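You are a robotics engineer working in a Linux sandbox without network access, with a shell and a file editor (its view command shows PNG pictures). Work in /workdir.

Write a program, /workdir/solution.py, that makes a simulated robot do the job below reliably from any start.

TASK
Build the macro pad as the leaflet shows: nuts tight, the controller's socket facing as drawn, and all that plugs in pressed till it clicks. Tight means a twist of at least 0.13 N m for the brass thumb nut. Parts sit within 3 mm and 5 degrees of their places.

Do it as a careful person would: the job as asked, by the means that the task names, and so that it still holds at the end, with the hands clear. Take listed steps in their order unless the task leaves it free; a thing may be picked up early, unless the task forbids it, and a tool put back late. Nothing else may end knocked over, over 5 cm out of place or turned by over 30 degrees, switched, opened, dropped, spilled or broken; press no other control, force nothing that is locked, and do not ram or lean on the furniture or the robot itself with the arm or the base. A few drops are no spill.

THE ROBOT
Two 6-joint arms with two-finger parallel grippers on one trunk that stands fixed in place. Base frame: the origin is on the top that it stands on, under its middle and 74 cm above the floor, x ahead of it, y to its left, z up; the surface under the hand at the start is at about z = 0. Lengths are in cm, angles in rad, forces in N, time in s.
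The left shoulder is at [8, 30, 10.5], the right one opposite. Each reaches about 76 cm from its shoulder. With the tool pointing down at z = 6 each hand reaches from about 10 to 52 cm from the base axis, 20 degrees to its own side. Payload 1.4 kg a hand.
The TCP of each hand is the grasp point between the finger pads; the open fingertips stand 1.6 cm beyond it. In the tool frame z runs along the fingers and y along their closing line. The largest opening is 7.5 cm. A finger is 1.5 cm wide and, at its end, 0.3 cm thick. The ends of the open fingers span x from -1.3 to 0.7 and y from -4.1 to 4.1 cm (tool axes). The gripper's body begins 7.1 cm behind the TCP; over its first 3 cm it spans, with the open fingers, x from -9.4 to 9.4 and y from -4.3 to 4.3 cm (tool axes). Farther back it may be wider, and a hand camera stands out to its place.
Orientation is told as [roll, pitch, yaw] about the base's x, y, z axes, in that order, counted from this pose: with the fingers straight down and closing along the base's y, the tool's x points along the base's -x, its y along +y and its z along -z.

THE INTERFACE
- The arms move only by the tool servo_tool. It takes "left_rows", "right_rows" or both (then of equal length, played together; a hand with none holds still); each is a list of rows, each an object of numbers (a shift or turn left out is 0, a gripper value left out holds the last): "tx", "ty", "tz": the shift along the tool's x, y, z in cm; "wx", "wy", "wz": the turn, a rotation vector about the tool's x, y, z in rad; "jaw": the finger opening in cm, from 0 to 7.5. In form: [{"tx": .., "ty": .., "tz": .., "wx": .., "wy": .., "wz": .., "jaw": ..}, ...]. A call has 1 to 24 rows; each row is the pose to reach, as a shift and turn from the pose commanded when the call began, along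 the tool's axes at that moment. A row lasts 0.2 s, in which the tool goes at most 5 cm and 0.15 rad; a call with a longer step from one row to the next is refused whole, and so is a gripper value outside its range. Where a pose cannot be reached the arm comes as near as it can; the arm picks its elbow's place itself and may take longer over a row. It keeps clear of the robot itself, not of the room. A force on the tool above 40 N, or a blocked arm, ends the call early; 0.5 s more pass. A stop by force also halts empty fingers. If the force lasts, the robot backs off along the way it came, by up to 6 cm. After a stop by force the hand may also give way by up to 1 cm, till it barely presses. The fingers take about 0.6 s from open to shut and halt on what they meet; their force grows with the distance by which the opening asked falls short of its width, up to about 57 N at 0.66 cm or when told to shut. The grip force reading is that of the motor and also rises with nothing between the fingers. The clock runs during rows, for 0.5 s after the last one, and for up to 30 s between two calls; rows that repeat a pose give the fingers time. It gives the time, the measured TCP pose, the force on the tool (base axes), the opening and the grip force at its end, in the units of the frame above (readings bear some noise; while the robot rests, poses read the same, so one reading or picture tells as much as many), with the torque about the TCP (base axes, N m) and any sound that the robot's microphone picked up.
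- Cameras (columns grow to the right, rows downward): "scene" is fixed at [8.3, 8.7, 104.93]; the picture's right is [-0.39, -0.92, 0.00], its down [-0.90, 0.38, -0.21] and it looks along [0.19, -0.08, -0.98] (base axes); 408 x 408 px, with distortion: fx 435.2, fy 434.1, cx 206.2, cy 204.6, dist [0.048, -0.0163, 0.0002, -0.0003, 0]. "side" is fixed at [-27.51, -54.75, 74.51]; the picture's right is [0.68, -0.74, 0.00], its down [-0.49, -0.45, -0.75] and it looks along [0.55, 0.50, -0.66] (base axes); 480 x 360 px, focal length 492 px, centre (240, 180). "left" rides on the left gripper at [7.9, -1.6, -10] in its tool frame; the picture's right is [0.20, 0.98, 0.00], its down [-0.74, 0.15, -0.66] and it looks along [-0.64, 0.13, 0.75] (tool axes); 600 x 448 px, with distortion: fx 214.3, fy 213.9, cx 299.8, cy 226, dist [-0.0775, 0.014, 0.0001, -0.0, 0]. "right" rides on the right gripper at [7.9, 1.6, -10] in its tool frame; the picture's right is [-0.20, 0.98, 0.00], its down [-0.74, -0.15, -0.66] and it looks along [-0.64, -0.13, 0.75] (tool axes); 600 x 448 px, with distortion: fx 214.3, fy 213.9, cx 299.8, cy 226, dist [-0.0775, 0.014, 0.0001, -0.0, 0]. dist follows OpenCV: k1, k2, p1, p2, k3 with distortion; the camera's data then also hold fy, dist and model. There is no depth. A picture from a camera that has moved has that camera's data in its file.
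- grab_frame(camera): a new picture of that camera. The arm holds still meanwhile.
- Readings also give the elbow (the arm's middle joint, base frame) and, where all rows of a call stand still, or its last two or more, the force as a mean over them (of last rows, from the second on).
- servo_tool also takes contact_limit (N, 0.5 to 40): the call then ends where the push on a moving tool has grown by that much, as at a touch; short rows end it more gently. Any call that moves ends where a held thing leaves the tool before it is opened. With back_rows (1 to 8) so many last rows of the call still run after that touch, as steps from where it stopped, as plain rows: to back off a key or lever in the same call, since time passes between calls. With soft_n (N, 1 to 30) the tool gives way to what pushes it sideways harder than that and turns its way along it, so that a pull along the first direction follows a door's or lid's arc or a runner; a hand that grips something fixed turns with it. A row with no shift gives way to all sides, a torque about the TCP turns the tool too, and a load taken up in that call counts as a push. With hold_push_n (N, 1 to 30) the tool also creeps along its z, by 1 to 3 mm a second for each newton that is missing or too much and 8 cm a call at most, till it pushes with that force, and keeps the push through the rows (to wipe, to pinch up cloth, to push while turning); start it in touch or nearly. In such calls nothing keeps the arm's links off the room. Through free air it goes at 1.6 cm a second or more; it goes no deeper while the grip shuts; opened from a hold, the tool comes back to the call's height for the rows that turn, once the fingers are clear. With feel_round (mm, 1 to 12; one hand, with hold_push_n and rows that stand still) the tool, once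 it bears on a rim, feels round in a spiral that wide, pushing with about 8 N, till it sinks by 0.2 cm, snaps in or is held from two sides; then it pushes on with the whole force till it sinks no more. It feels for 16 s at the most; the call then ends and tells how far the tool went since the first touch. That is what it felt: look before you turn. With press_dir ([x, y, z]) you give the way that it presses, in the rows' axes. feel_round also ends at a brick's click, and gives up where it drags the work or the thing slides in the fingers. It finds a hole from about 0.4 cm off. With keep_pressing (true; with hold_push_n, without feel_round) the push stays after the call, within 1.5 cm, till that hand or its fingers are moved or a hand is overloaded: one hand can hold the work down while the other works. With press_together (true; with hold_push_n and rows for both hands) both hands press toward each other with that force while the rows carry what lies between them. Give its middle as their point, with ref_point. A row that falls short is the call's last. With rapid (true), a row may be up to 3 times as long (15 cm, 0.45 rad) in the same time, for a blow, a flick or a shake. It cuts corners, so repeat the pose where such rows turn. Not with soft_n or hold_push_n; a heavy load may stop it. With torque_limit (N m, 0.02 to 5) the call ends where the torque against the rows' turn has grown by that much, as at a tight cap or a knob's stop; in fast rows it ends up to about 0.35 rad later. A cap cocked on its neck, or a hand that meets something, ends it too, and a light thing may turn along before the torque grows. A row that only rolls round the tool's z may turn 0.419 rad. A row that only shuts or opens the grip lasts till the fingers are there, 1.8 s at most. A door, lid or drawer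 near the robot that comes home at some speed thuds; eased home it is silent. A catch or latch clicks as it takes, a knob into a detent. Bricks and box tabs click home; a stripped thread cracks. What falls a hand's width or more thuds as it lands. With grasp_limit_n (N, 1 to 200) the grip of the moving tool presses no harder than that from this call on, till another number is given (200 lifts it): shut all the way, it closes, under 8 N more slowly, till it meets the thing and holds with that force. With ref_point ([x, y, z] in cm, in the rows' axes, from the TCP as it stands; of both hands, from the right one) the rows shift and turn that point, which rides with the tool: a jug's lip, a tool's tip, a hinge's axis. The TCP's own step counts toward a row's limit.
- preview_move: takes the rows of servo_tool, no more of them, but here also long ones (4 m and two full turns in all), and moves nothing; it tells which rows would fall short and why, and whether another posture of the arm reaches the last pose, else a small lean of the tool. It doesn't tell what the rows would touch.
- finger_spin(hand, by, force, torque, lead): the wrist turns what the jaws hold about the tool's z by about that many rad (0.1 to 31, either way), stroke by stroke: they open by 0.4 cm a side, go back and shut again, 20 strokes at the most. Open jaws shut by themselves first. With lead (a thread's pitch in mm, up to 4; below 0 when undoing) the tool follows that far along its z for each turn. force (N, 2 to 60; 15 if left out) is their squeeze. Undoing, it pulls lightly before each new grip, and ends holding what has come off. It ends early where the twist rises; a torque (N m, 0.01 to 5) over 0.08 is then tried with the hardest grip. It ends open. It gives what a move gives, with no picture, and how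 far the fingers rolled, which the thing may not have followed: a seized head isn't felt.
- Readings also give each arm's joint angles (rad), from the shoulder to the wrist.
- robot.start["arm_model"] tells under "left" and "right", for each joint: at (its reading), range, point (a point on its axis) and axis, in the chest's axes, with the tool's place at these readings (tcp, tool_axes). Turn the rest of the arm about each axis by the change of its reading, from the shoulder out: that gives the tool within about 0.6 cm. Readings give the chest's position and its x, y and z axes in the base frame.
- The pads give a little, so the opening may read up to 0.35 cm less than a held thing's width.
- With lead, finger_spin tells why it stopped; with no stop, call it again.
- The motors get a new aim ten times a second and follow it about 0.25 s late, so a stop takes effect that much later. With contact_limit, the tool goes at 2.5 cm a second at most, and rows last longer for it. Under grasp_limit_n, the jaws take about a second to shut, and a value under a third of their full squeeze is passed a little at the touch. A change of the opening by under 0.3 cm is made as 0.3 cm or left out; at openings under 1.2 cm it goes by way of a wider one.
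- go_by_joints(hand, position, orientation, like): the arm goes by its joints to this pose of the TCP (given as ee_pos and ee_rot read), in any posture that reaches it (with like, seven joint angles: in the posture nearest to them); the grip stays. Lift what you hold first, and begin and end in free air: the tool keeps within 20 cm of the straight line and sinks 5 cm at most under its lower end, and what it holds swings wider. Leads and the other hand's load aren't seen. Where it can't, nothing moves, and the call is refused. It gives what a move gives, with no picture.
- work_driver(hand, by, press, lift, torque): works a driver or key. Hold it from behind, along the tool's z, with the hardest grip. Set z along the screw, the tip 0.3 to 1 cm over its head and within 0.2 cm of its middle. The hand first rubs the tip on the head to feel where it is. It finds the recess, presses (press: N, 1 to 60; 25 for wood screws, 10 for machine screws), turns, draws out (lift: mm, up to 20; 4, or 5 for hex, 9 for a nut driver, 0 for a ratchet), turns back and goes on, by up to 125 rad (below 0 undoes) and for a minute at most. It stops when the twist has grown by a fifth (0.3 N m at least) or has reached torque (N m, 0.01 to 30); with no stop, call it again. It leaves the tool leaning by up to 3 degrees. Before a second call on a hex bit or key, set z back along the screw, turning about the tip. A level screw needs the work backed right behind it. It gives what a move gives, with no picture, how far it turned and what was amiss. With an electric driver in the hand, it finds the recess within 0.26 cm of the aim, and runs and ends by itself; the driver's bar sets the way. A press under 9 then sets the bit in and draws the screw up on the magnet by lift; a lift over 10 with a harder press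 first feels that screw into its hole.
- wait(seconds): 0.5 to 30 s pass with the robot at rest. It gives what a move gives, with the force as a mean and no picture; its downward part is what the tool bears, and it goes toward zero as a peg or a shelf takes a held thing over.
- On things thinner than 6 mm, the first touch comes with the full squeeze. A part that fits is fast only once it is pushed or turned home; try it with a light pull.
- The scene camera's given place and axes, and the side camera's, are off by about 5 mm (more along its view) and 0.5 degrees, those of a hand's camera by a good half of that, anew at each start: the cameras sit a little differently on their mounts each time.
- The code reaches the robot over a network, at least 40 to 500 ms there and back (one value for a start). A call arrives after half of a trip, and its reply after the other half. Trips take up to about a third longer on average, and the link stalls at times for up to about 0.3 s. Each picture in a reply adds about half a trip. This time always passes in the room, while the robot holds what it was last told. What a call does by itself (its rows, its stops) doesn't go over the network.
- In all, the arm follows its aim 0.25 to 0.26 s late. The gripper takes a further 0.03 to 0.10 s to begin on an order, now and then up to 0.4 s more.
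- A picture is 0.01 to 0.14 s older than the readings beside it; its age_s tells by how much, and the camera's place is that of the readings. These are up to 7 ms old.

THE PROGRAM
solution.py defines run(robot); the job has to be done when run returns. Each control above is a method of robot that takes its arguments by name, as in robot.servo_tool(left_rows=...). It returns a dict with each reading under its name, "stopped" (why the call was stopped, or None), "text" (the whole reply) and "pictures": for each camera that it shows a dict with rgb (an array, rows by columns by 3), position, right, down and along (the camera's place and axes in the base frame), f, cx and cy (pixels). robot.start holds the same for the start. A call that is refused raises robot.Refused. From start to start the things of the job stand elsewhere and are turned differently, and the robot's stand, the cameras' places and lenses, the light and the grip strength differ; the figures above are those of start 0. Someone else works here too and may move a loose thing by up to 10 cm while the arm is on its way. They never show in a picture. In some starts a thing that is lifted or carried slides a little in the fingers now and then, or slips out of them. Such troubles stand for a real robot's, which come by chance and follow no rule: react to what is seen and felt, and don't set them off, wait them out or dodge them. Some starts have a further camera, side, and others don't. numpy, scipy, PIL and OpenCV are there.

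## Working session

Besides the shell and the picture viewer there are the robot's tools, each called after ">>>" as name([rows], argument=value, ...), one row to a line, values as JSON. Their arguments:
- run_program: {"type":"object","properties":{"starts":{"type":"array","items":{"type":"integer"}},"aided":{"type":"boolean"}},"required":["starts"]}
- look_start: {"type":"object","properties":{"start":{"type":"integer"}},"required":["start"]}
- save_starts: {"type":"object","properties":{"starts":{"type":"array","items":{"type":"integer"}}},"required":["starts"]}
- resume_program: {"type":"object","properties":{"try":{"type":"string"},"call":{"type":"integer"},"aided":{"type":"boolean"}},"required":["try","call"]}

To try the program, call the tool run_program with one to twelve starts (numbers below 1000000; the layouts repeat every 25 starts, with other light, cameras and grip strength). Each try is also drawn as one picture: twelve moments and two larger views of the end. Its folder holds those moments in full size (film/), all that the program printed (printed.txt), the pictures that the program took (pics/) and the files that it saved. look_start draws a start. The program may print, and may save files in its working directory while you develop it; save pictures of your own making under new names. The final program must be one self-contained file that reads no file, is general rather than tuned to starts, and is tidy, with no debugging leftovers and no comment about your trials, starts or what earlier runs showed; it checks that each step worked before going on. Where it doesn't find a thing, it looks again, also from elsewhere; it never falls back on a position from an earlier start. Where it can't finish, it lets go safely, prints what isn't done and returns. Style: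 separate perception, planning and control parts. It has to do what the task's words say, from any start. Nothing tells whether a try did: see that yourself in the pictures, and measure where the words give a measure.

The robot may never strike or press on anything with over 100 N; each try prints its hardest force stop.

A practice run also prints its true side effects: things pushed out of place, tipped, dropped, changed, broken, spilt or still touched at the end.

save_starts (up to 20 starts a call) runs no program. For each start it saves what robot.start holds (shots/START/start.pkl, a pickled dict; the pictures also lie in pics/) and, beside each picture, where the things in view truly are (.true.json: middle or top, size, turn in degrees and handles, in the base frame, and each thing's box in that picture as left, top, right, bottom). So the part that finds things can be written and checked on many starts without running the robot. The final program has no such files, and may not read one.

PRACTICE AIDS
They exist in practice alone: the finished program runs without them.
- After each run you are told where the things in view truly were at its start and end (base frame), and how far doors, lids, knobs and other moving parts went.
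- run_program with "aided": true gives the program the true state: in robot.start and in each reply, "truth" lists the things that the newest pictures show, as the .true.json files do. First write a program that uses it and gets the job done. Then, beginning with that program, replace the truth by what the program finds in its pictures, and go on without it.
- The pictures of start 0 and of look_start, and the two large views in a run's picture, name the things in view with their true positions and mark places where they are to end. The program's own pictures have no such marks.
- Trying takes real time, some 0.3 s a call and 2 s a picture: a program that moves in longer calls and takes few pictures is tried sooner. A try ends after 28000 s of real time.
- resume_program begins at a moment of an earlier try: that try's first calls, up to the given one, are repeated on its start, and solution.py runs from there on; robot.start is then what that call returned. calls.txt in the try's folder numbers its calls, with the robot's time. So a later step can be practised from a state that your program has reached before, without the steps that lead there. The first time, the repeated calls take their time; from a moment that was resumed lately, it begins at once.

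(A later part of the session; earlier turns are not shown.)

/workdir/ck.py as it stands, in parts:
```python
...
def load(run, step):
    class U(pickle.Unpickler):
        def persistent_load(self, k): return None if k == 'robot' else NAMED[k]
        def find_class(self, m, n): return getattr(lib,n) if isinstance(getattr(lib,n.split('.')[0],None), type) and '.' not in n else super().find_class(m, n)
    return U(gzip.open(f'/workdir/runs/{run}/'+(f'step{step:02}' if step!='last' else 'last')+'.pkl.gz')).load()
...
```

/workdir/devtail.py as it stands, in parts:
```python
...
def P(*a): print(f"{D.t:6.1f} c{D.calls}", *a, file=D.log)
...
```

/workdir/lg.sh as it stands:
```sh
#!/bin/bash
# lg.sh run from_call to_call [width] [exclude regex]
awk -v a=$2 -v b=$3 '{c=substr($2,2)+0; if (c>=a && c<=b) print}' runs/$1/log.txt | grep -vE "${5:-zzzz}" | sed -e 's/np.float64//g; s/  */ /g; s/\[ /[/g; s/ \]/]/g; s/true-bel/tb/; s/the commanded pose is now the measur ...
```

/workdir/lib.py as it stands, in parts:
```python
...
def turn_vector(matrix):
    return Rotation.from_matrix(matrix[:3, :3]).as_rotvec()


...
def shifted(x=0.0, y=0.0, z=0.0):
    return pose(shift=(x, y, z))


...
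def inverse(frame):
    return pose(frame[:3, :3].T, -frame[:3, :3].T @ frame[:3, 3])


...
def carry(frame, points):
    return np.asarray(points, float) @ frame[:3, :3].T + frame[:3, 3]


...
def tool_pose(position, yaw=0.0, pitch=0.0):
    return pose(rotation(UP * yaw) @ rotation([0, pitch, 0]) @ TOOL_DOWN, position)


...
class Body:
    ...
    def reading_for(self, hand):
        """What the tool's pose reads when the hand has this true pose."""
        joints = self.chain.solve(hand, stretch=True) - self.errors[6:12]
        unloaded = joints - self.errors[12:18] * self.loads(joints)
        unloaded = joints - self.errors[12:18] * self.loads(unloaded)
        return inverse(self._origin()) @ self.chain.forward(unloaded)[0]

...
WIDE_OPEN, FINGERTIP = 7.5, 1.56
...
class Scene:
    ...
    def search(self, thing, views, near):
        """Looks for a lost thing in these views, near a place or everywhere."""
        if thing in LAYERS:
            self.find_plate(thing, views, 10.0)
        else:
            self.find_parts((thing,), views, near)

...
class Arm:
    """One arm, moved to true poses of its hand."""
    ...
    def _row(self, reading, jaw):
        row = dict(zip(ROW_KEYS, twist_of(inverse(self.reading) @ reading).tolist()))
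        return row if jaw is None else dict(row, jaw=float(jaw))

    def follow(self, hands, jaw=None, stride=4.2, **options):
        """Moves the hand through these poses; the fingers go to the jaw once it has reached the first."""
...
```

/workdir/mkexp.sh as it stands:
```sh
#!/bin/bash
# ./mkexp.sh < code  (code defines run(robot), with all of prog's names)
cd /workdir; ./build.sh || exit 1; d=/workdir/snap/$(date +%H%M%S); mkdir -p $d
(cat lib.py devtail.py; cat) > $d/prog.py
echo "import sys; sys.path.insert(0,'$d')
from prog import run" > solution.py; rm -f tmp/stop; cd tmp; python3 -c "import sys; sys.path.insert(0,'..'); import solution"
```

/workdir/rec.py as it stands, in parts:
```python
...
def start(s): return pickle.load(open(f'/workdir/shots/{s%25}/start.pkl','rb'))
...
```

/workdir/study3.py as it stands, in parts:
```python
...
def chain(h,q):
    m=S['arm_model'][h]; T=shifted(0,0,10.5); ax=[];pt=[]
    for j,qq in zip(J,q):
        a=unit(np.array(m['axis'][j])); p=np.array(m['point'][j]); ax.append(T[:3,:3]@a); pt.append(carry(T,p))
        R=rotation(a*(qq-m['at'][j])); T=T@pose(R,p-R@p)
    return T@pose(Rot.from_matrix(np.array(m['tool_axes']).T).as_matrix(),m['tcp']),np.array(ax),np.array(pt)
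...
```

```bash
cd /workdir; echo S13; ./lg.sh 042_start13 515 600 210 | head -40; echo S17;  ./lg.sh 042_start17 485 515 230; echo S9; ./lg.sh 042_start9 515 545 250; echo; ./lg.sh 042_start9 665 726 250
```

```text
S13
 922.9 c516 twirl False 0.08 -2.89 [-0.14 0.07 -0.12] w1.7 gf21.4 F[0.0, -0.4, 0.5] Tz 0.03 [(2.7, -168.0)]
 931.4 c520 ! ['stopped in row 8 (right hand): the torque grew by the amount asked; ']
 931.4 c520 twirl True 0.08 -1.14 [-0.09 0.05 0.01] w1.67 gf21.6 F[0.1, 1.0, 0.2] Tz -0.01 [(2.7, 123.0)]
 941.8 c526 ! ['stopped in row 9 (right hand): the torque grew by the amount asked; ']
 941.8 c526 twirl True 0.21 -0.38 [-0.04 -0.03 0.01] w1.63 gf56.3 F[0.6, -0.1, 1.1] Tz -0.03 [(2.7, 104.0)]
 947.5 c531 ! ['stopped in row 3 (right hand): the torque grew by the amount asked; ']
 947.5 c531 twirl True 0.21 -0.03 [0.03 -0.06 -0.01] w1.67 gf55.7 F[0.5, 1.0, 1.2] Tz 0.03 [(2.7, 102.0)]
 949.9 c533 ===== 12 plug in the controller (real 1695 s, cpu 54)
 949.9 c533 take controller [8.46 1.7 0.] y-150 t0.0 left cost 2.2 yaw 180 at [-0.61 0. 1.96] pitch 23 fit=False touch=False
 959.0 c536 confirm NO tb [0.24 0. 0.] dy-0 tilt0 []
 959.0 c536 search controller 1 views: None
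 975.0 c543 tour 3 views
 975.0 c543 search controller 3 views: [8.41 1.73 0.] y-150 t0.0 tb [0.29 -0.03 0.] dy0 tilt0
 975.0 c543 take controller [8.41 1.73 0.] y-150 t0.0 left cost 2.2 yaw 180 at [-0.61 0. 1.96] pitch 23 fit=False touch=False
 980.1 c545 confirm NO tb [0.29 -0.03 0.] dy0 tilt0 []
 980.1 c545 search controller 1 views: None
 993.3 c552 tour 3 views
 993.3 c552 search controller 3 views: [8.43 1.72 0.] y-149 t0.0 tb [0.27 -0.02 0.] dy-1 tilt0
 993.3 c552 take controller [8.43 1.72 0.] y-149 t0.0 left cost 2.2 yaw 180 at [-0.61 0. 1.96] pitch 23 fit=False touch=False
 998.5 c554 confirm NO tb [0.27 -0.02 0.] dy-1 tilt0 []
 998.5 c554 search controller 1 views: None
1015.2 c561 tour 3 views
1015.2 c561 search controller 3 views: [8.43 1.69 0.] y-149 t0.0 tb [0.27 0.01 0.] dy-1 tilt0
1015.2 c561 take controller [8.43 1.69 0.] y-149 t0.0 left cost 2.2 yaw 180 at [-0.61 0. 1.96] pitch 23 fit=False touch=False
1020.6 c563 confirm NO tb [0.27 0.01 0.] dy-1 tilt0 []
1020.6 c563 search controller 1 views: None
1036.8 c570 tour 3 views
1036.8 c570 search controller 3 views: [8.44 1.72 0.] y-147 t0.0 tb [0.26 -0.02 0.] dy-3 tilt0
1036.8 c570 take controller [8.44 1.72 0.] y-147 t0.0 left cost 2.2 yaw 180 at [-0.61 0. 1.96] pitch 23 fit=False touch=False
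1041.9 c572 confirm NO tb [0.26 -0.02 0.] dy-3 tilt0 []
1041.9 c572 search controller 1 views: None
1060.2 c580 tour 3 views
1060.2 c580 search controller 3 views: [8.37 1.67 0.] y-152 t0.0 tb [0.33 0.03 0.] dy2 tilt0
1060.2 c580 take controller [8.37 1.67 0.] y-152 t0.0 left cost 2.3 yaw 180 at [-0.61 0. 1.96] pitch 23 fit=False touch=False
1065.5 c582 confirm NO tb [0.33 0.03 0.] dy2 tilt0 []
1065.5 c582 TROUBLE the controller could not be taken [  'plug', 'insert', 'fetch']
1065.5 c582 search controller 1 views: None
1080.5 c589 tour 3 views
1080.5 c589 search controller 3 views: [8.47 1.75 0.] y-149 t0.0 tb [0.23 -0.05 0.] dy-1 tilt0
1080.5 c589 take controller [8.47 1.75 0.] y-149 t0.0 left cost 2.2 yaw 180 at [-0.61 0. 1.96] pitch 23 fit=False touch=False
S17
 774.9 c485 closed w1.74 gf15.6 F[-0.2, 0.4, 0.8] [0.04 -0.01 0.15 -0.06 -0.18 -0.09]
 785.2 c496 closed w0.87 gf58.1 F[-0.3, 0.1, 3.2] [-0. 0.01 -0.07 0.17 0.13 0.04]
 786.8 c498 in hand ok 14/17 [-0.01 -0.03 0.01 -0. 0. -0.] tb [0.59 0.09 -0.11] dy-0 tilt1
 786.8 c498 taken w0.87 gf58.0 F[1.3, 1.5, -0.2] held [-0.03 -0.01 -0.07 0. -0. 0.] tb [0.59 0.09 -0.11] dy-0 tilt1
 793.8 c501 in hand NO 8/16 [-0.02 -0. 0. 0. 0. -0.] tb [0.02 0.22 -0.03] dy-0 tilt0
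 793.8 c501 pad 199/215 good=True [-0.09 -0.11 -0.1 -1.43]
 797.4 c505 in hand NO 5/16 [-0.03 -0. -0. 0. -0. -0.] tb [0.01 0.22 -0.06] dy0 tilt0
 797.4 c505 pad 188/206 good=True [-0.05 -0.11 -0.12 -1.38]
 797.4 c505 rim [0.01 0.26 0.5] held moved [-0.08 -0.02 0.13] w0.87 gf57.8 F[-1.1, -0.1, 5.1] tb [-0.07 0.26 0.07] dy0 tilt0 yaw -90
 799.6 c506 seek True 1 [0.02 0.03 0.27]
 802.3 c508 ! ['heard: snap']
 803.7 c509 home True [0. 0.05 -0.01] w0.87 gf58.0 F[-1.0, 0.7, 7.0] tb [-0.07 0.29 0.09] dy0 tilt0
 806.0 c511 ! ['stopped in row 3 (right hand): the held thing left the tool; ']
 806.0 c511 TROUBLE stopped in row 3 (right hand): the held thing left the tool;  ['insert', 'press_home', 'let_go', 'follow', 'play']
 806.0 c511 search controller 1 views: None
S9
 839.8 c515 ! ['heard: snap']
 841.2 c516 TOP True [-0.32 0.03 0.79] w0.55 gf0.1 F[-0.4, 0.7, 6.9] tb [0.22 -0.32 -0.58] dy-0 tilt0
 842.1 c517 ===== 14 plug in the red switch (real 1522 s, cpu 48)
 842.1 c517 take red switch [11.64 -25.46 0.] y16 t0.0 left cost 5.3 yaw 225 at [0.71 0.71 1.88] pitch 40 fit=False touch=False
 854.6 c521 confirm [-0.09 -0.09 0. 0. 0. -0.67] tb [0.42 -0.03 0.05] dy1 tilt0 ['ch 0.94']
 854.6 c522 preview left hand would fall short: row 1, 2, 3 (row 1: the arm would meet the robot's body; short by 1.5 cm and 0.017 rad; no clear posture reaches the last pose from here)
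 854.6 c522 take red switch [11.58 -25.57 0.] y16 t0.0 left cost 10.2 yaw 225 at [0.71 0.71 1.88] pitch 40 fit=False touch=False
 856.6 c524 confirm [-0.02 -0.07 0. 0. 0. -0.68] tb [0.42 0.04 0.05] dy2 tilt0 ['ch 0.96']
 856.6 c525 preview left hand would fall short: row 1, 2, 3 (row 1: the arm would meet the robot's body; short by 1.5 cm and 0.0 rad; no clear posture reaches the last pose from here)
 856.6 c525 take red switch [11.58 -25.64 0.] y15 t0.0 left cost 15.1 yaw 225 at [0.71 0.71 1.88] pitch 40 fit=False touch=False
 858.6 c527 confirm [-0.03 -0.05 0. 0. 0. 0.2] tb [0.43 0.1 0.05] dy2 tilt0 ['ch 0.96']
 858.6 c528 preview left hand would fall short: row 1, 2, 3 (row 1: the arm would meet the robot's body; short by 1.4 cm and 0.0 rad; no clear posture reaches the last pose from here)
 858.6 c528 take red switch [11.57 -25.7 0.] y15 t0.0 left cost 20.0 yaw 225 at [0.71 0.71 1.88] pitch 40 fit=False touch=False
 860.7 c530 confirm [-0.03 0.23 0. 0. 0. 1.6] tb [0.52 -0.11 0.05] dy0 tilt0 ['ch 0.96']
 860.7 c531 preview left hand would fall short: row 1, 2, 3 (row 1: the arm would meet the robot's body; short by 1.4 cm and 0.017 rad; no clear posture reaches the last pose from here)
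 860.7 c531 take red switch [11.48 -25.49 0.] y17 t0.0 left cost 24.6 yaw 225 at [0.71 0.71 1.88] pitch 40 fit=False touch=False
 862.9 c533 confirm [-0.03 -0.03 0. 0. 0. -1.79] tb [0.55 -0.07 0.05] dy2 tilt0 ['ch 0.97']
 862.9 c534 preview left hand would fall short: row 1, 2, 3 (row 1: the arm would meet the robot's body; short by 1.1 cm and 0.017 rad; no clear posture reaches the last pose from here)
 862.9 c534 take red switch [11.45 -25.53 0.] y15 t0.0 left cost 29.5 yaw 225 at [0.71 0.71 1.88] pitch 40 fit=False touch=False
 864.9 c536 confirm [-0.02 -0.07 0. 0. 0. -0.31] tb [0.55 -0. 0.05] dy2 tilt0 ['ch 0.95']
 864.9 c537 preview left hand would fall short: row 1, 2, 3 (row 1: the arm would meet the robot's body; short by 1.2 cm and 0.017 rad; no clear posture reaches the last pose from here)
 864.9 c537 TROUBLE the red switch could not be taken [  'plug', 'insert', 'fetch']
 864.9 c537 take red switch [11.45 -25.6 0.] y15 t0.0 left cost 34.4 yaw 225 at [0.71 0.71 1.88] pitch 40 fit=False touch=False
 867.0 c539 confirm [0.01 0.11 0. 0. 0. -0.06] tb [0.56 -0.11 0.05] dy2 tilt0 ['ch 0.96']
 867.0 c540 preview left hand would fall short: row 1, 2, 3 (row 1: the arm would meet the robot's body; short by 1.3 cm and 0.0 rad; no clear posture reaches the last pose from here)
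 867.0 c540 take red switch [11.44 -25.49 0.] y15 t0.0 left cost 39.1 yaw 225 at [0.71 0.71 1.88] pitch 40 fit=False touch=False
 869.1 c542 confirm [0.3 -0.07 0. 0. 0. -0.06] tb [0.26 -0.11 0.05] dy2 tilt0 ['ch 0.97']
 869.1 c543 preview left hand would fall short: row 1, 2, 3 (row 1: the arm would meet the robot's body; short by 1.4 cm and 0.0 rad; no clear posture reaches the last pose from here)
 869.1 c543 take red switch [11.74 -25.49 0.] y15 t0.0 left cost 43.6 yaw 225 at [0.71 0.71 1.88] pitch 40 fit=False touch=False
 871.2 c545 confirm [-0.03 0.06 0. 0. 0. 0.6] tb [0.3 -0.16 0.05] dy2 tilt0 ['ch 0.95']

 996.7 c667 confirm [0.03 -0.16 0. 0. 0. 0.39] tb [0.25 0.16 0.05] dy-1 tilt0 ['ch 0.94']
 996.7 c668 preview right hand would fall short: row 3 (row 3: the arm would meet the robot's body; short by 1.2 cm and 0.0 rad; no clear posture reaches the last pose from here; it does with the tool turned by [-0.017, 0.262, -0.035] rad about the b
 996.7 c668 take blue switch [13.45 -36.56 0.] y6 t0.0 right cost 4.0 yaw 0 at [0.82 0. 1.93] pitch 32 fit=False touch=False
1003.3 c670 confirm [-0.05 0.1 0. 0. 0. 0.03] tb [0.31 0.06 0.05] dy-1 tilt0 ['ch 0.95']
1003.3 c671 preview right hand would fall short: row 2, 3 (row 2: the arm would meet the robot's body; short by 1.6 cm and 0.0 rad; no clear posture reaches the last pose from here; it does with the tool turned by [0.14, 0.192, -0.087] rad about the 
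1003.3 c671 take blue switch [13.39 -36.46 0.] y6 t0.0 right cost 5.4 yaw 45 at [0.43 0.43 1.96] pitch 23 fit=False touch=False
1006.4 c673 confirm [-0.03 0.09 0. 0. 0. -0.81] tb [0.35 -0.03 0.05] dy0 tilt0 ['ch 0.92']
1006.4 c674 preview right hand would fall short: row 1, 2, 3 (row 1: the arm would meet the robot's body; short by 1.0 cm and 0.0 rad; no clear posture reaches the last pose from here; it does with the tool turned by [-0.017, 0.244, -0.07] rad about 
1006.4 c674 take blue switch [13.35 -36.37 0.] y5 t0.0 right cost 4.5 yaw -45 at [0.58 -0.58 1.93] pitch 32 fit=False touch=False
1011.9 c676 confirm [0.01 -0.12 0. 0. 0. -0.13] tb [0.33 0.09 0.05] dy0 tilt0 ['ch 0.93']
1011.9 c677 preview right hand would fall short: row 3 (row 3: the arm would meet the robot's body; short by 1.4 cm and 0.0 rad; no clear posture reaches the last pose from here; it does with the tool turned by [0.0, 0.244, 0.07] rad about the base a
1011.9 c677 take blue switch [13.37 -36.49 0.] y95 t0.0 right cost 7.1 yaw 180 at [0. 0. 2.4] pitch 0 fit=True touch=False
1016.3 c679 confirm [-0.08 -0.09 0. 0. 0. -0.13] tb [0.23 0.16 0.05] dy0 tilt0 ['ch 0.96']
1016.3 c680 preview right hand would fall short: row 3 (row 3: the arm would meet the robot's body; short by 1.0 cm and 0.0 rad; no clear posture reaches the last pose from here; it does with the tool turned by [-0.017, 0.262, -0.035] rad about the b
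1016.3 c680 take blue switch [13.47 -36.56 0.] y95 t0.0 right cost 7.9 yaw 180 at [-0.31 0. 1.94] pitch 11 fit=False touch=False
1018.7 c682 confirm [0.12 -0.03 0. 0. 0. 0.33] tb [0.22 0.04 0.05] dy0 tilt0 ['ch 0.96']
1018.7 c683 preview right hand would fall short: row 3 (row 3: the arm would meet the robot's body; short by 1.2 cm and 0.0 rad; no clear posture reaches the last pose from here; it does with the tool turned by [-0.017, 0.262, 0.017] rad about the ba
1018.7 c683 TROUBLE the blue switch could not be taken [  'plug', 'insert', 'fetch']
1018.7 c683 take blue switch [13.48 -36.44 0.] y5 t0.0 right cost 6.8 yaw 0 at [1. 0. 1.88] pitch 40 fit=False touch=False
1034.8 c685 confirm [-0.13 0.01 0. 0. 0. -0.02] tb [0.35 0.04 0.05] dy0 tilt0 ['ch 0.92']
1034.8 c686 preview right hand would fall short: row 3 (row 3: the arm would meet the robot's body; short by 1.4 cm and 0.0 rad; no clear posture reaches the last pose from here; it does with the tool turned by [-0.017, 0.262, -0.017] rad about the b
1034.8 c686 take blue switch [13.35 -36.44 0.] y5 t0.0 right cost 9.3 yaw -45 at [0.58 -0.58 1.93] pitch 32 fit=False touch=False
1038.1 c688 confirm [-0. 0.02 0. 0. 0. -0.62] tb [0.35 0.02 0.05] dy1 tilt0 ['ch 0.92']
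1038.1 c689 preview right hand would fall short: row 3 (row 3: the arm would meet the robot's body; short by 1.4 cm and 0.0 rad; no clear posture reaches the last pose from here; it does with the tool turned by [0.0, 0.244, 0.07] rad about the base a
1038.1 c689 take blue switch [13.35 -36.42 0.] y4 t0.0 right cost 10.0 yaw 45 at [0.43 0.43 1.96] pitch 23 fit=False touch=False
1043.7 c691 confirm [-0.02 0.09 0. 0. 0. 0.23] tb [0.38 -0.07 0.05] dy0 tilt0 ['ch 0.94']
1043.7 c692 preview right hand would fall short: row 1, 2, 3 (row 1: the arm would meet the robot's body; short by 0.8 cm and 0.0 rad; no clear posture reaches the last pose from here; it does with the tool turned by [-0.017, 0.244, -0.07] rad about 
1043.7 c692 take blue switch [13.32 -36.33 0.] y95 t0.0 right cost 11.5 yaw -90 at [0. -0.82 1.93] pitch 32 fit=False touch=False
1047.0 c694 confirm [-0.13 0.07 0. 0. 0. 0.76] tb [0.43 0.06 0.05] dy-0 tilt0 ['ch 0.95']
1047.0 c695 preview right hand would fall short: row 2, 3 (row 2: the arm would meet the robot's body; short by 1.5 cm and 0.0 rad; no clear posture reaches the last pose from here; it does with the tool turned by [0.157, 0.192, -0.087] rad about the
1047.0 c695 take blue switch [13.27 -36.46 0.] y5 t0.0 right cost 10.9 yaw -45 at [0.71 -0.71 1.88] pitch 40 fit=False touch=False
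1056.1 c697 confirm [0.07 0.06 0. 0. 0. -0.34] tb [0.37 -0. 0.05] dy0 tilt0 ['ch 0.93']
1061.5 c703 ! ["right hand out of reach, approached as far as the arm can: row 1 (row 1: the arm would meet the robot's body; short by 0.6 cm and 0.017 rad)"]
1061.5 c703 TROUBLE something beside the blue switch is in the fingers' way ['insert', 'fetch', 'put_aside', 'take', 'close_on']
1061.5 c703 fingers [14.56 -37.65 2.6] y140 t141.3 w3.04 gf0.0 F[5.5, -3.7, 15.7]
1062.7 c705 take blue switch [13.33 -36.4 0.] y5 t0.0 right cost 13.9 yaw 0 at [1. 0. 1.88] pitch 40 fit=False touch=False
1080.2 c707 confirm [-0.04 -0.08 0. 0. 0. 0.87] tb [0.4 0.08 0.05] dy-1 tilt0 ['ch 0.93']
1080.2 c708 preview right hand would fall short: row 3 (row 3: the arm would meet the robot's body; short by 1.5 cm and 0.0 rad; no clear posture reaches the last pose from here; it does with the tool turned by [-0.035, 0.262, -0.017] rad about the b
1080.2 c708 take blue switch [13.3 -36.48 0.] y6 t0.0 right cost 15.0 yaw -45 at [0.58 -0.58 1.93] pitch 32 fit=False touch=False
1084.1 c710 confirm [0. 0.08 0. 0. 0. -0.17] tb [0.41 0. 0.05] dy-1 tilt0 ['ch 0.91']
1084.1 c711 preview right hand would fall short: row 3 (row 3: the arm would meet the robot's body; short by 1.5 cm and 0.0 rad; no clear posture reaches the last pose from here; it does with the tool turned by [-0.017, 0.244, 0.07] rad about the bas
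1084.1 c711 take blue switch [13.29 -36.4 0.] y6 t0.0 right cost 18.6 yaw 0 at [0.82 0. 1.93] pitch 32 fit=False touch=False
1088.2 c713 confirm [-0. -0.08 0. 0. 0. -1.34] tb [0.4 0.08 0.05] dy1 tilt0 ['ch 0.93']
1088.2 c714 preview right hand would fall short: row 2, 3 (row 2: the arm would meet the robot's body; short by 1.3 cm and 0.0 rad; no clear posture reaches the last pose from here; it does with the tool turned by [-0.017, 0.262, -0.017] rad about th
1088.2 c714 take blue switch [13.3 -36.48 0.] y4 t0.0 right cost 14.9 yaw 45 at [0.43 0.43 1.96] pitch 23 fit=False touch=False
1092.6 c716 confirm [0.01 0.13 0. 0. 0. 0.57] tb [0.41 -0.05 0.05] dy0 tilt0 ['ch 0.94']
1092.6 c717 preview right hand would fall short: row 1, 2, 3 (row 1: the arm would meet the robot's body; short by 0.9 cm and 0.0 rad; no clear posture reaches the last pose from here; it does with the tool turned by [-0.017, 0.244, -0.07] rad about 
1092.6 c717 take blue switch [13.29 -36.35 0.] y95 t0.0 right cost 14.9 yaw 225 at [-0.71 -0.71 1.88] pitch 40 fit=False touch=False
1105.4 c719 confirm [-0.02 -0.03 0. 0. 0. -0.15] tb [0.38 -0.03 0.05] dy0 tilt0 ['ch 0.92']
1110.9 c724 ! ["right hand out of reach, approached as far as the arm can: row 1 (row 1: the arm would meet the robot's body; short by 0.6 cm and 0.017 rad)"]
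1110.9 c724 TROUBLE something beside the blue switch is in the fingers' way ['insert', 'fetch', 'put_aside', 'take', 'close_on']
1110.9 c724 fingers [14.56 -37.62 2.45] y139 t141.7 w3.04 gf0.1 F[4.5, -3.9, 17.5]
1112.2 c726 take blue switch [13.32 -36.37 0.] y5 t0.0 right cost 16.5 yaw -45 at [0.71 -0.71 1.88] pitch 40 fit=False touch=False
```

```bash
cd /workdir; cat ck.py; cat > t6.py <<'EOF'
from ck import *
for run in ('042_start9','042_start4'):
    B=load(run,14); b=B.handler.right.body
    print(run, b.errors[:12], b.chain.foot)
    for p in ([13.4,-36.4],[11.6,-25.5],[11.6,-35.3],[10.4,-20.5]):
        for yaw,pitch in ((0.09,0),(0.09,.7),(-.7,.7)):
            h=tool_pose([*p,.3+.55*pitch],yaw,pitch)@shifted(z=-FINGERTIP); r=b.reading_for(h); print(p,yaw,pitch,carry(r,[0,0,FINGERTIP]), np.degrees(turn_vector(r@inverse(h))))
EOF
python3 t6.py; ./lg.sh 042_start4 750 776 250
```

```text
from rec import *
import lib, gzip, time
def load(run, step):
    class U(pickle.Unpickler):
        def persistent_load(self, k): return None if k == 'robot' else NAMED[k]
        def find_class(self, m, n): return getattr(lib,n) if isinstance(getattr(lib,n.split('.')[0],None), type) and '.' not in n else super().find_class(m, n)
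    return U(gzip.open(f'/workdir/runs/{run}/'+(f'step{step:02}' if step!='last' else 'last')+'.pkl.gz')).load()
def show(f): return f"{f[:3,3]} y{np.degrees(yaw_of(f)):.0f} t{np.degrees(tilt_of(f)):.1f}"
042_start9 [ 3.19 -0.14 -0.63 -0.   -0.02 -0.   -0.   -0.    0.01  0.12 -0.03 -0.01] [  6.   -30.01]
[13.4, -36.4] 0.09 0 [ 13.37 -38.26   0.9 ] [-4.85 -5.3  -0.42]
[13.4, -36.4] 0.09 0.7 [ 12.71 -37.19  -0.68] [-3.19 -5.92  0.69]
[13.4, -36.4] -0.7 0.7 [ 11.93 -38.19  -0.85] [-6.04 -3.48  0.73]
[11.6, -25.5] 0.09 0 [ 11.91 -24.05   0.81] [ 2.38 -6.57 -0.5 ]
[11.6, -25.5] 0.09 0.7 [ 10.9  -25.02  -0.87] [ 0.61 -6.33  0.63]
[11.6, -25.5] -0.7 0.7 [ 10.67 -26.42  -0.83] [-3.51 -5.26  0.62]
[11.6, -35.3] 0.09 0 [ 11.57 -37.12   0.93] [-4.73 -5.33 -0.42]
[11.6, -35.3] 0.09 0.7 [ 10.92 -36.02  -0.7 ] [-2.94 -5.96  0.69]
[11.6, -35.3] -0.7 0.7 [ 10.09 -37.12  -0.83] [-6.08 -3.36  0.73]
[10.4, -20.5] 0.09 0 [  9.98 -17.79   0.96] [ 5.25 -5.16 -0.53]
[10.4, -20.5] 0.09 0.7 [  9.52 -19.43  -0.74] [ 2.35 -5.96  0.55]
[10.4, -20.5] -0.7 0.7 [  9.69 -20.7   -0.57] [-1.52 -5.96  0.48]
042_start4 [-0.11 -0.25  0.14  0.   -0.01 -0.   -0.    0.    0.   -0.02 -0.02 -0.  ] [  5.99 -30.  ]
[13.4, -36.4] 0.09 0 [ 13.2  -36.33   0.38] [-0.75  1.7   0.12]
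[13.4, -36.4] 0.09 0.7 [ 13.21 -36.39   1.19] [-0.61  2.2   0.83]
[13.4, -36.4] -0.7 0.7 [ 13.09 -36.16   1.17] [0.18 2.3  0.8 ]
[11.6, -25.5] 0.09 0 [ 11.63 -25.61   0.33] [-1.12  0.8   0.12]
[11.6, -25.5] 0.09 0.7 [ 11.44 -25.62   1.12] [-1.13  1.83  0.77]
[11.6, -25.5] -0.7 0.7 [ 11.26 -25.38   1.01] [-0.37  2.28  0.71]
[11.6, -35.3] 0.09 0 [ 11.38 -35.23   0.4 ] [-0.76  1.71  0.12]
[11.6, -35.3] 0.09 0.7 [ 11.41 -35.3    1.2 ] [-0.64  2.21  0.83]
[11.6, -35.3] -0.7 0.7 [ 11.29 -35.06   1.18] [0.21 2.32 0.8 ]
[10.4, -20.5] 0.09 0 [ 10.57 -20.59   0.32] [-0.99  0.37  0.12]
[10.4, -20.5] 0.09 0.7 [ 10.3  -20.66   1.05] [-1.29  1.51  0.71]
[10.4, -20.5] -0.7 0.7 [ 10.1  -20.46   0.88] [-0.75  2.04  0.61]
1120.0 c750 home True [0.14 -0.03 0.] w1.36 gf51.4 F[0.3, -0.2, 4.0] tb [-0.09 0.26 0.23] dy-0 tilt2
1123.1 c752 ===== 18 plug in the red keycap (real 2161 s, cpu 52)
1123.1 c752 take red keycap [10.31 -20.47 0.] y31 t0.0 left cost 2.0 yaw 0 at [0.61 0. 1.96] pitch 23 fit=False touch=False
1134.8 c756 confirm [-0.33 -0.07 0. 0. 0. 0.39] tb [0.43 0.3 0.06] dy-1 tilt0 ['ap 0.98']
1134.8 c757 preview left hand would fall short: row 1, 2, 3 (row 1: the arm would meet the robot's body; short by 2.8 cm and 0.017 rad; no clear posture reaches the last pose from here)
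1134.8 c757 take red keycap [10.07 -20.7 0.] y31 t0.0 left cost 3.3 yaw -90 at [-0. 0.82 1.93] pitch 32 fit=False touch=False
1145.0 c760 confirm [0.19 -0.42 0. 0. 0. -1.19] tb [0.06 0.57 0.06] dy0 tilt0 ['ap 0.97']
1145.0 c761 preview left hand would fall short: row 1, 2, 3 (row 1: the arm would meet the robot's body; short by 2.4 cm and 0.017 rad; no clear posture reaches the last pose from here)
1145.0 c761 take red keycap [10.44 -20.97 0.] y30 t0.0 left cost 3.7 yaw 225 at [0.58 0.58 1.93] pitch 32 fit=False touch=False
1147.9 c763 confirm [-0.16 0.23 0. 0. 0. 1.03] tb [0.31 0.45 0.06] dy-1 tilt0 ['ap 0.97']
1147.9 c764 preview left hand would fall short: row 1, 2, 3 (row 1: the arm would meet the robot's body; short by 2.0 cm and 0.017 rad; no clear posture reaches the last pose from here)
1147.9 c764 take red keycap [10.19 -20.85 0.] y31 t0.0 left cost 4.6 yaw 0 at [0.82 0. 1.93] pitch 32 fit=False touch=False
1158.0 c767 confirm [-0.07 0.25 0. 0. 0. -0.68] tb [0.5 0.27 0.06] dy-0 tilt0 ['ap 0.97']
1158.0 c768 preview left hand would fall short: row 1, 2, 3 (row 1: the arm would meet the robot's body; short by 2.4 cm and 0.017 rad; no clear posture reaches the last pose from here)
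1158.0 c768 take red keycap [10. -20.67 0.] y30 t0.0 left cost 6.5 yaw 225 at [0.71 0.71 1.88] pitch 40 fit=False touch=False
1168.0 c771 confirm [-0.02 -0.26 0. 0. 0. 1.69] tb [0.39 0.51 0.06] dy-2 tilt0 ['ap 0.95']
1168.0 c772 preview left hand would fall short: row 1, 2, 3 (row 1: the arm would meet the robot's body; short by 1.8 cm and 0.017 rad; no clear posture reaches the last pose from here)
1168.0 c772 take red keycap [10.11 -20.91 0.] y32 t0.0 left cost 7.4 yaw 180 at [1. -0. 1.88] pitch 40 fit=False touch=False
1170.9 c774 confirm [-0.02 0.1 0. 0. 0. -3.37] tb [0.46 0.43 0.06] dy1 tilt0 ['ap 0.97']
1170.9 c775 preview left hand would fall short: row 1, 2, 3 (row 1: the arm would meet the robot's body; short by 1.9 cm and 0.052 rad; no clear posture reaches the last pose from here)
1170.9 c775 TROUBLE the red keycap could not be taken [  'plug', 'insert', 'fetch']
1170.9 c775 take red keycap [10.04 -20.83 0.] y29 t0.0 left cost 9.5 yaw 225 at [0.43 0.43 1.96] pitch 23 fit=False touch=False
```

```bash
cd /workdir; cat > tmp/exp6.py <<'EOF'
import re
def run(robot):
  try:
    arm = Arm(robot, 'right'); arm.follow([tool_pose([28, -30, 10], 0, 0.3)])
    P('joints', robot.start['right_joint angles'], robot.start['right_ee_pos'])
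    for pitch, yaw in ((0.6, 0.0),):
      P('pitch', pitch, 'x=', list(range(8, 19)))
      for y in range(-16, -46, -2):
        line = []
        for x in range(8, 19):
            h = tool_pose([x, y, -1.0], yaw, pitch) @ shifted(z=-FINGERTIP)
            hs = [shifted(8, 0, 8) @ h, shifted(0, 0, 4) @ h, h]
            t = robot.preview_move(right_rows=[arm._row(x_, 0.6) for x_ in hs])['text']
            m = re.search(r'\(row (\d): (.*?); short by ([\d.]+)', t)
            line.append('   .   ' if not m else f"{m[1]}:{float(m[3]):4.1f}{'B' if 'body' in m[2] else '?'}")
        P(y, *line)
  except BaseException: P('EXCEPTION', traceback.format_exc()[-600:])
EOF
./mkexp.sh < tmp/exp6.py
```

```text
(no output)
```

>>> run_program(starts=[4,9])

```text
start 4: the program ran to its end; ended at 15 s after 166 calls; force stops 0; side effects: none; picture: runs/043_start4/film.png
truly, at the start (base frame, cm): macro pad base middle [24.2, -38.0, 1.6], turned -90.0 degrees; cork sheet middle [38.3, -38.7, 1.3], turned -87.0 degrees; green circuit board middle [26.6, -66.8, 2.3], turned -19.0 degrees; white spacer middle [39.6, -61.5, 1.3], turned -90.0 degrees; macro pad switch plate middle [23.9, -14.7, 1.4], turned -87.0 degrees; orange top frame middle [37.2, -15.1, 1.4], turned -80.0 degrees; brass thumb nut middle [31.6, -41.9, 0.7], turned -157.0 degrees; brass thumb nut middle [44.9, -15.4, 0.7], turned -163.0 degrees; blue controller board middle [33.2, -54.4, 0.6], turned -173.0 degrees; small display middle [45.6, -55.7, 0.5], turned 35.0 degrees; red key switch middle [17.0, -40.1, 0.8], turned -153.0 degrees; yellow key switch middle [12.0, -56.3, 0.8], turned 144.0 degrees; green key switch middle [13.6, -48.8, 0.8], turned -49.0 degrees;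 blue key switch middle [31.0, -30.1, 0.8], turned 64.0 degrees; red keycap middle [10.5, -20.4, 0.6], turned 30.0 degrees; green keycap middle [15.9, -5.5, 0.6], turned -137.0 degrees
truly, at the end (base frame, cm): macro pad base middle [24.2, -38.0, 1.6], turned -90.0 degrees; cork sheet middle [38.3, -38.7, 1.3], turned -87.0 degrees; green circuit board middle [26.6, -66.8, 2.3], turned -19.0 degrees; white spacer middle [39.6, -61.5, 1.3], turned -90.0 degrees; macro pad switch plate middle [23.9, -14.7, 1.4], turned -87.0 degrees; orange top frame middle [37.2, -15.1, 1.4], turned -80.0 degrees; brass thumb nut middle [31.6, -41.9, 0.7], turned -157.0 degrees; brass thumb nut middle [44.9, -15.4, 0.7], turned -163.0 degrees; blue controller board middle [33.2, -54.4, 0.6], turned -173.0 degrees; small display middle [45.6, -55.7, 0.5], turned 35.0 degrees; red key switch middle [17.0, -40.1, 0.8], turned -153.0 degrees; yellow key switch middle [12.0, -56.3, 0.8], turned 144.0 degrees; green key switch middle [13.6, -48.8, 0.8], turned -49.0 degrees; blue key switch middle [31.0, -30.1, 0.8], turned 64.0 degrees; red keycap middle [10.5, -20.4, 0.6], turned 30.0 degrees; green keycap middle [15.9, -5.5, 0.6], turned -137.0 degrees

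start 9: the program ran to its end; ended at 26 s after 166 calls; force stops 0; side effects: none; picture: runs/043_start9/film.png
truly, at the start (base frame, cm): macro pad base middle [24.2, -18.0, 1.6], turned -90.0 degrees; cork sheet middle [39.8, -17.6, 1.3], turned -91.0 degrees; green circuit board middle [37.4, -19.9, 2.5], turned 109.0 degrees; white spacer middle [39.6, -41.5, 1.3], turned -90.0 degrees; macro pad switch plate middle [24.2, 5.5, 1.4], turned -90.0 degrees; orange top frame middle [38.2, 5.0, 1.4], turned -86.0 degrees; brass thumb nut middle [21.2, -43.6, 0.7], turned 13.0 degrees; brass thumb nut middle [30.1, 3.8, 0.7], turned -62.0 degrees; blue controller board middle [31.8, -28.3, 0.6], turned -65.0 degrees; small display middle [38.4, 5.9, 0.5], turned -51.0 degrees; red key switch middle [12.0, -25.6, 0.8], turned 17.0 degrees; yellow key switch middle [44.8, -39.3, 0.8], turned -175.0 degrees; green key switch middle [30.1, -5.8, 0.8], turned -156.0 degrees; blue key switch middle [13.7, -36.4, 0.8], turned 95.0 degrees; red keycap middle [13.8, -8.4, 0.6], turned -76.0 degrees; yellow keycap middle [13.0, 3.0, 0.6], turned 78.0 degrees
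truly, at the end (base frame, cm): macro pad base middle [24.2, -18.0, 1.6], turned -90.0 degrees; cork sheet middle [39.8, -17.6, 1.3], turned -91.0 degrees; green circuit board middle [37.4, -19.9, 2.5], turned 109.0 degrees; white spacer middle [39.6, -41.5, 1.3], turned -90.0 degrees; macro pad switch plate middle [24.2, 5.5, 1.4], turned -90.0 degrees; orange top frame middle [38.2, 5.0, 1.4], turned -86.0 degrees; brass thumb nut middle [21.2, -43.6, 0.7], turned 13.0 degrees; brass thumb nut middle [30.1, 3.8, 0.7], turned -62.0 degrees; blue controller board middle [31.8, -28.3, 0.6], turned -65.0 degrees; small display middle [38.4, 5.9, 0.5], turned -51.0 degrees; red key switch middle [12.0, -25.6, 0.8], turned 17.0 degrees; yellow key switch middle [44.8, -39.3, 0.8], turned -175.0 degrees; green key switch middle [30.1, -5.8, 0.8], turned -156.0 degrees; blue key switch middle [13.7, -36.4, 0.8], turned 95.0 degrees; red keycap middle [13.8, -8.4, 0.6], turned -76.0 degrees; yellow keycap middle [13.0, 3.0, 0.6], turned 78.0 degrees
```

```bash
cd /workdir; for s in 4 9; do cat runs/043_start$s/log.txt | cut -c11-200; done
```

```text
joints [-1.086, 0.372, 0.0, 1.412, 1.34, 1.576, -1.082] [18.9, -62.96, 11.74]
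pitch 0.6 x= [8, 9, 10, 11, 12, 13, 14, 15, 16, 17, 18]
-16 2: 2.2B 2: 1.1B    .       .       .       .    1: 0.9? 1: 3.8? 1: 5.6? 1: 6.0? 1: 7.1?
-18 2: 3.6B 2: 2.5B 2: 1.4B    .       .       .    1: 1.1? 1: 3.3? 1: 4.3? 1: 5.2? 1: 6.0?
-20 2: 3.8B 2: 2.6B 2: 1.6B 2: 0.4B    .       .    1: 0.9? 1: 2.5? 1: 3.6? 1: 4.5? 1: 4.6?
-22 2: 3.1B 2: 1.9B 2: 0.9B    .       .       .    1: 1.1? 1: 2.1? 1: 3.0? 1: 3.7? 1: 3.7?
-24 2: 3.2B 2: 2.2B 2: 1.0B    .       .       .    1: 0.9? 1: 1.7? 1: 2.4? 1: 2.8? 1: 3.1?
-26 2: 3.7B 2: 2.6B 2: 1.5B    .       .       .    1: 0.7? 1: 1.5? 1: 1.8? 1: 2.0? 1: 2.2?
-28 2: 3.8B 2: 2.6B 2: 1.6B 2: 0.7B 3: 3.9B 3: 2.6B 1: 0.5? 1: 1.2? 1: 1.3? 1: 1.2? 1: 1.4?
-30 2: 6.0B 2: 5.0B 2: 4.3B 2: 3.2B 2: 2.2B 2: 1.2B 1: 0.5? 1: 1.0? 1: 1.1? 1: 0.8? 1: 0.6?
-32 2: 6.6B 2: 5.6B 2: 4.8B 2: 3.8B 2: 2.8B 2: 1.8B 1: 0.5? 1: 1.1? 1: 1.2? 1: 1.0? 1: 0.9?
-34 2: 5.9B 2: 4.9B 2: 4.1B 2: 3.1B 2: 2.2B 2: 1.0B 1: 0.6? 1: 1.4? 1: 1.6? 1: 1.9? 1: 2.0?
-36 2: 4.9B 2: 4.1B 2: 3.1B 2: 2.1B 2: 1.0B 3: 3.7B 1: 0.7? 1: 1.7? 1: 2.1? 1: 2.6? 1: 2.9?
-38 2: 2.5B 2: 1.5B 2: 0.7B 3: 4.0B 3: 2.7B 3: 0.6B    .    1: 1.9? 1: 2.7? 1: 3.4? 1: 3.5?
-40 2: 3.7B 2: 2.5B 2: 1.5B    .       .       .    1: 1.0? 1: 2.3? 1: 3.3? 1: 4.2? 1: 4.4?
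-42 2: 3.6B 2: 2.5B 2: 1.4B    .       .       .    1: 1.0? 1: 3.0? 1: 4.0? 1: 5.0? 1: 5.7?
-44 2: 2.5B 2: 1.4B    .       .       .       .    1: 1.2? 1: 3.5? 1: 4.6? 1: 5.8? 1: 6.8?
joints [0.007, 0.415, 0.0, 1.283, 1.415, 1.564, 0.005] [40.0, -29.63, 13.34]
pitch 0.6 x= [8, 9, 10, 11, 12, 13, 14, 15, 16, 17, 18]
-16 2: 3.1B 2: 2.1B 2: 1.0B    .       .       .    1: 1.2? 1: 3.7? 1: 4.8? 1: 5.8? 1: 6.8?
-18 2: 4.2B 2: 3.1B 2: 2.0B 2: 0.9B    .       .       .    1: 3.2? 1: 4.2? 1: 5.0? 1: 5.7?
-20 2: 4.2B 2: 3.1B 2: 1.9B 2: 0.7B    .       .       .    1: 2.4? 1: 3.5? 1: 4.2? 1: 4.4?
-22 2: 3.1B 2: 1.9B 2: 0.9B    .       .       .       .    1: 2.0? 1: 2.9? 1: 3.4? 1: 3.5?
-24 2: 4.0B 2: 2.6B 2: 1.6B 2: 0.4B    .       .       .    1: 1.6? 1: 2.3? 1: 2.7? 1: 2.9?
-26 2: 4.3B 2: 3.1B 2: 1.9B 2: 0.9B    .       .       .    1: 1.5? 1: 1.7? 1: 1.9? 1: 2.0?
-28 2: 4.7B 2: 3.7B 2: 2.8B 2: 1.8B 2: 0.9B 3: 3.7B 3: 2.1B 1: 1.2? 1: 1.3? 1: 1.1? 1: 1.0?
-30 2: 6.6B 2: 5.6B 2: 4.8B 2: 3.8B 2: 2.8B 2: 1.8B 2: 0.7B 1: 1.1? 1: 1.2? 1: 0.9? 1: 0.7?
-32 2: 6.9B 2: 5.9B 2: 4.9B 2: 4.1B 2: 3.1B 2: 2.1B 2: 1.0B 1: 1.2? 1: 1.3? 1: 1.2? 1: 1.4?
-34 2: 6.1B 2: 5.0B 2: 4.3B 2: 3.2B 2: 2.2B 2: 1.2B 3: 3.8B 1: 1.5? 1: 1.8? 1: 2.1? 1: 2.2?
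-36 2: 5.0B 2: 4.1B 2: 3.1B 2: 2.1B 2: 1.0B 3: 3.9B 3: 1.5B 1: 1.6? 1: 2.3? 1: 2.8? 1: 3.1?
-38 2: 3.2B 2: 2.2B 2: 1.0B 3: 3.6B 3: 2.2B 3: 0.4B    .    1: 2.0? 1: 2.9? 1: 3.6? 1: 3.7?
-40 2: 4.1B 2: 2.9B 2: 1.8B 2: 0.7B    .       .       .    1: 2.4? 1: 3.5? 1: 4.6? 1: 4.6?
-42 2: 3.8B 2: 2.7B 2: 1.5B 2: 0.4B    .       .       .    1: 3.2? 1: 4.1? 1: 5.2? 1: 6.1?
-44 2: 2.4B 2: 1.3B    .       .       .       .       .    1: 3.6? 1: 4.7? 1: 6.0? 1: 7.0?
```

```bash
cd /workdir; cat vw.py rec.py; python3 vw.py 042_start13 "536 543" 2 1.3
```

```text
# vw.py run start call,call,... [cols] [scale] [box]: views with believed outlines
import sys
from rec import *
run,s=sys.argv[1],int(sys.argv[1].split('start')[1]); calls=eval('['+sys.argv[2]+']'); cols=int(sys.argv[3]); sc=float(sys.argv[4]); box=eval(sys.argv[5]) if len(sys.argv)>5 else (0,0,600,448)
V=views_of(run,s); R=recs(run); ims=[]
for c in calls:
    i=min(range(len(V)),key=lambda i:abs(R[i]['call']-c)); v=V[i]; r=v.rec
    im=(255*(v.raw[...,::-1]/255.)**.75).astype(np.uint8); im=up(im[box[1]:box[3],box[0]:box[2]],sc)
    def dots(P,col):
        for p in (v.project(P)-box[:2]+.5)*sc-.5:
            if np.abs(p).max()<5000: cv2.circle(im,tuple(int(x) for x in p.round()),0 if sc<1.5 else 1,col,-1)
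    if len(sys.argv)<7:
        if r['thing']:
            t=NAMED[r['thing']]; dots(carry(v.hand@r['held'],t.points if t in LAYERS else t.corners),(0,0,255))
        if r['pad'] is not None: t=NAMED[r['top']]; dots(carry(r['pad']@shifted(z=LAYER_TOP[t]),t.points),(0,255,255))
    ims.append(cv2.putText(im,f"c{r['call']} {r['where']}",(3,14),0,.5,(0,255,255)))
cv2.imwrite('v/a.png',montage(ims,cols))
from lib import *
from dev import *
np.set_printoptions(suppress=True,linewidth=200,precision=2)
NAMED={t.name:t for t in LAYERS+PARTS}; NAMED.update({f'{p.name}#{i}': t for p in PARTS for i, t in enumerate(p.toppled)})
def recs(run):
    f=open(glob.glob(f'/workdir/runs/{run}')[0]+'/recs.pkl','rb'); o=[]
    while True:
        try: o.append(pickle.load(f))
        except Exception: return o
def start(s): return pickle.load(open(f'/workdir/shots/{s%25}/start.pkl','rb'))
def views_of(run, s, calibrated=True):
    """Views of a dev run, rebuilt from its pictures and records"""
    d=glob.glob(f'/workdir/runs/{run}')[0]; R=recs(run); S=start(s)
    fs=sorted((f[:-4] for f in glob.glob(d+'/pics/*.png') if not f.split('/')[-1].startswith('000')),key=lambda f:int(f.split('/')[-1].split('_')[0]))
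    B={k:Body(k,S) for k in ('left','right')}; out=[]
    class Lazy:
        def __len__(s): return min(len(R),len(fs))
        def __getitem__(s,i):
            if i>=len(s): raise IndexError
            r=R[i]; b=Body(r['side'],S); b.errors=r['errors']; b.mount=r['mount']; assert fs[i].endswith(r['side'])
            v=View(loadpic(fs[i]),b,r['reading'],r['opening'],r['balls'],r['table']); v.rec=r; v.file=fs[i]; return v
    return Lazy()Traceback (most recent call last):
  File "/workdir/vw.py", line 4, in <module>
    run,s=sys.argv[1],int(sys.argv[1].split('start')[1]); calls=eval('['+sys.argv[2]+']'); cols=int(sys.argv[3]); sc=float(sys.argv[4]); box=eval(sys.argv[5]) if len(sys.argv)>5 else (0,0,600,448)
                                                                ~~~~^^^^^^^^^^^^^^^^^^^^^
  File "<string>", line 1
    [536 543]
     ^^^^^^^
SyntaxError: invalid syntax. Perhaps you forgot a comma?
```

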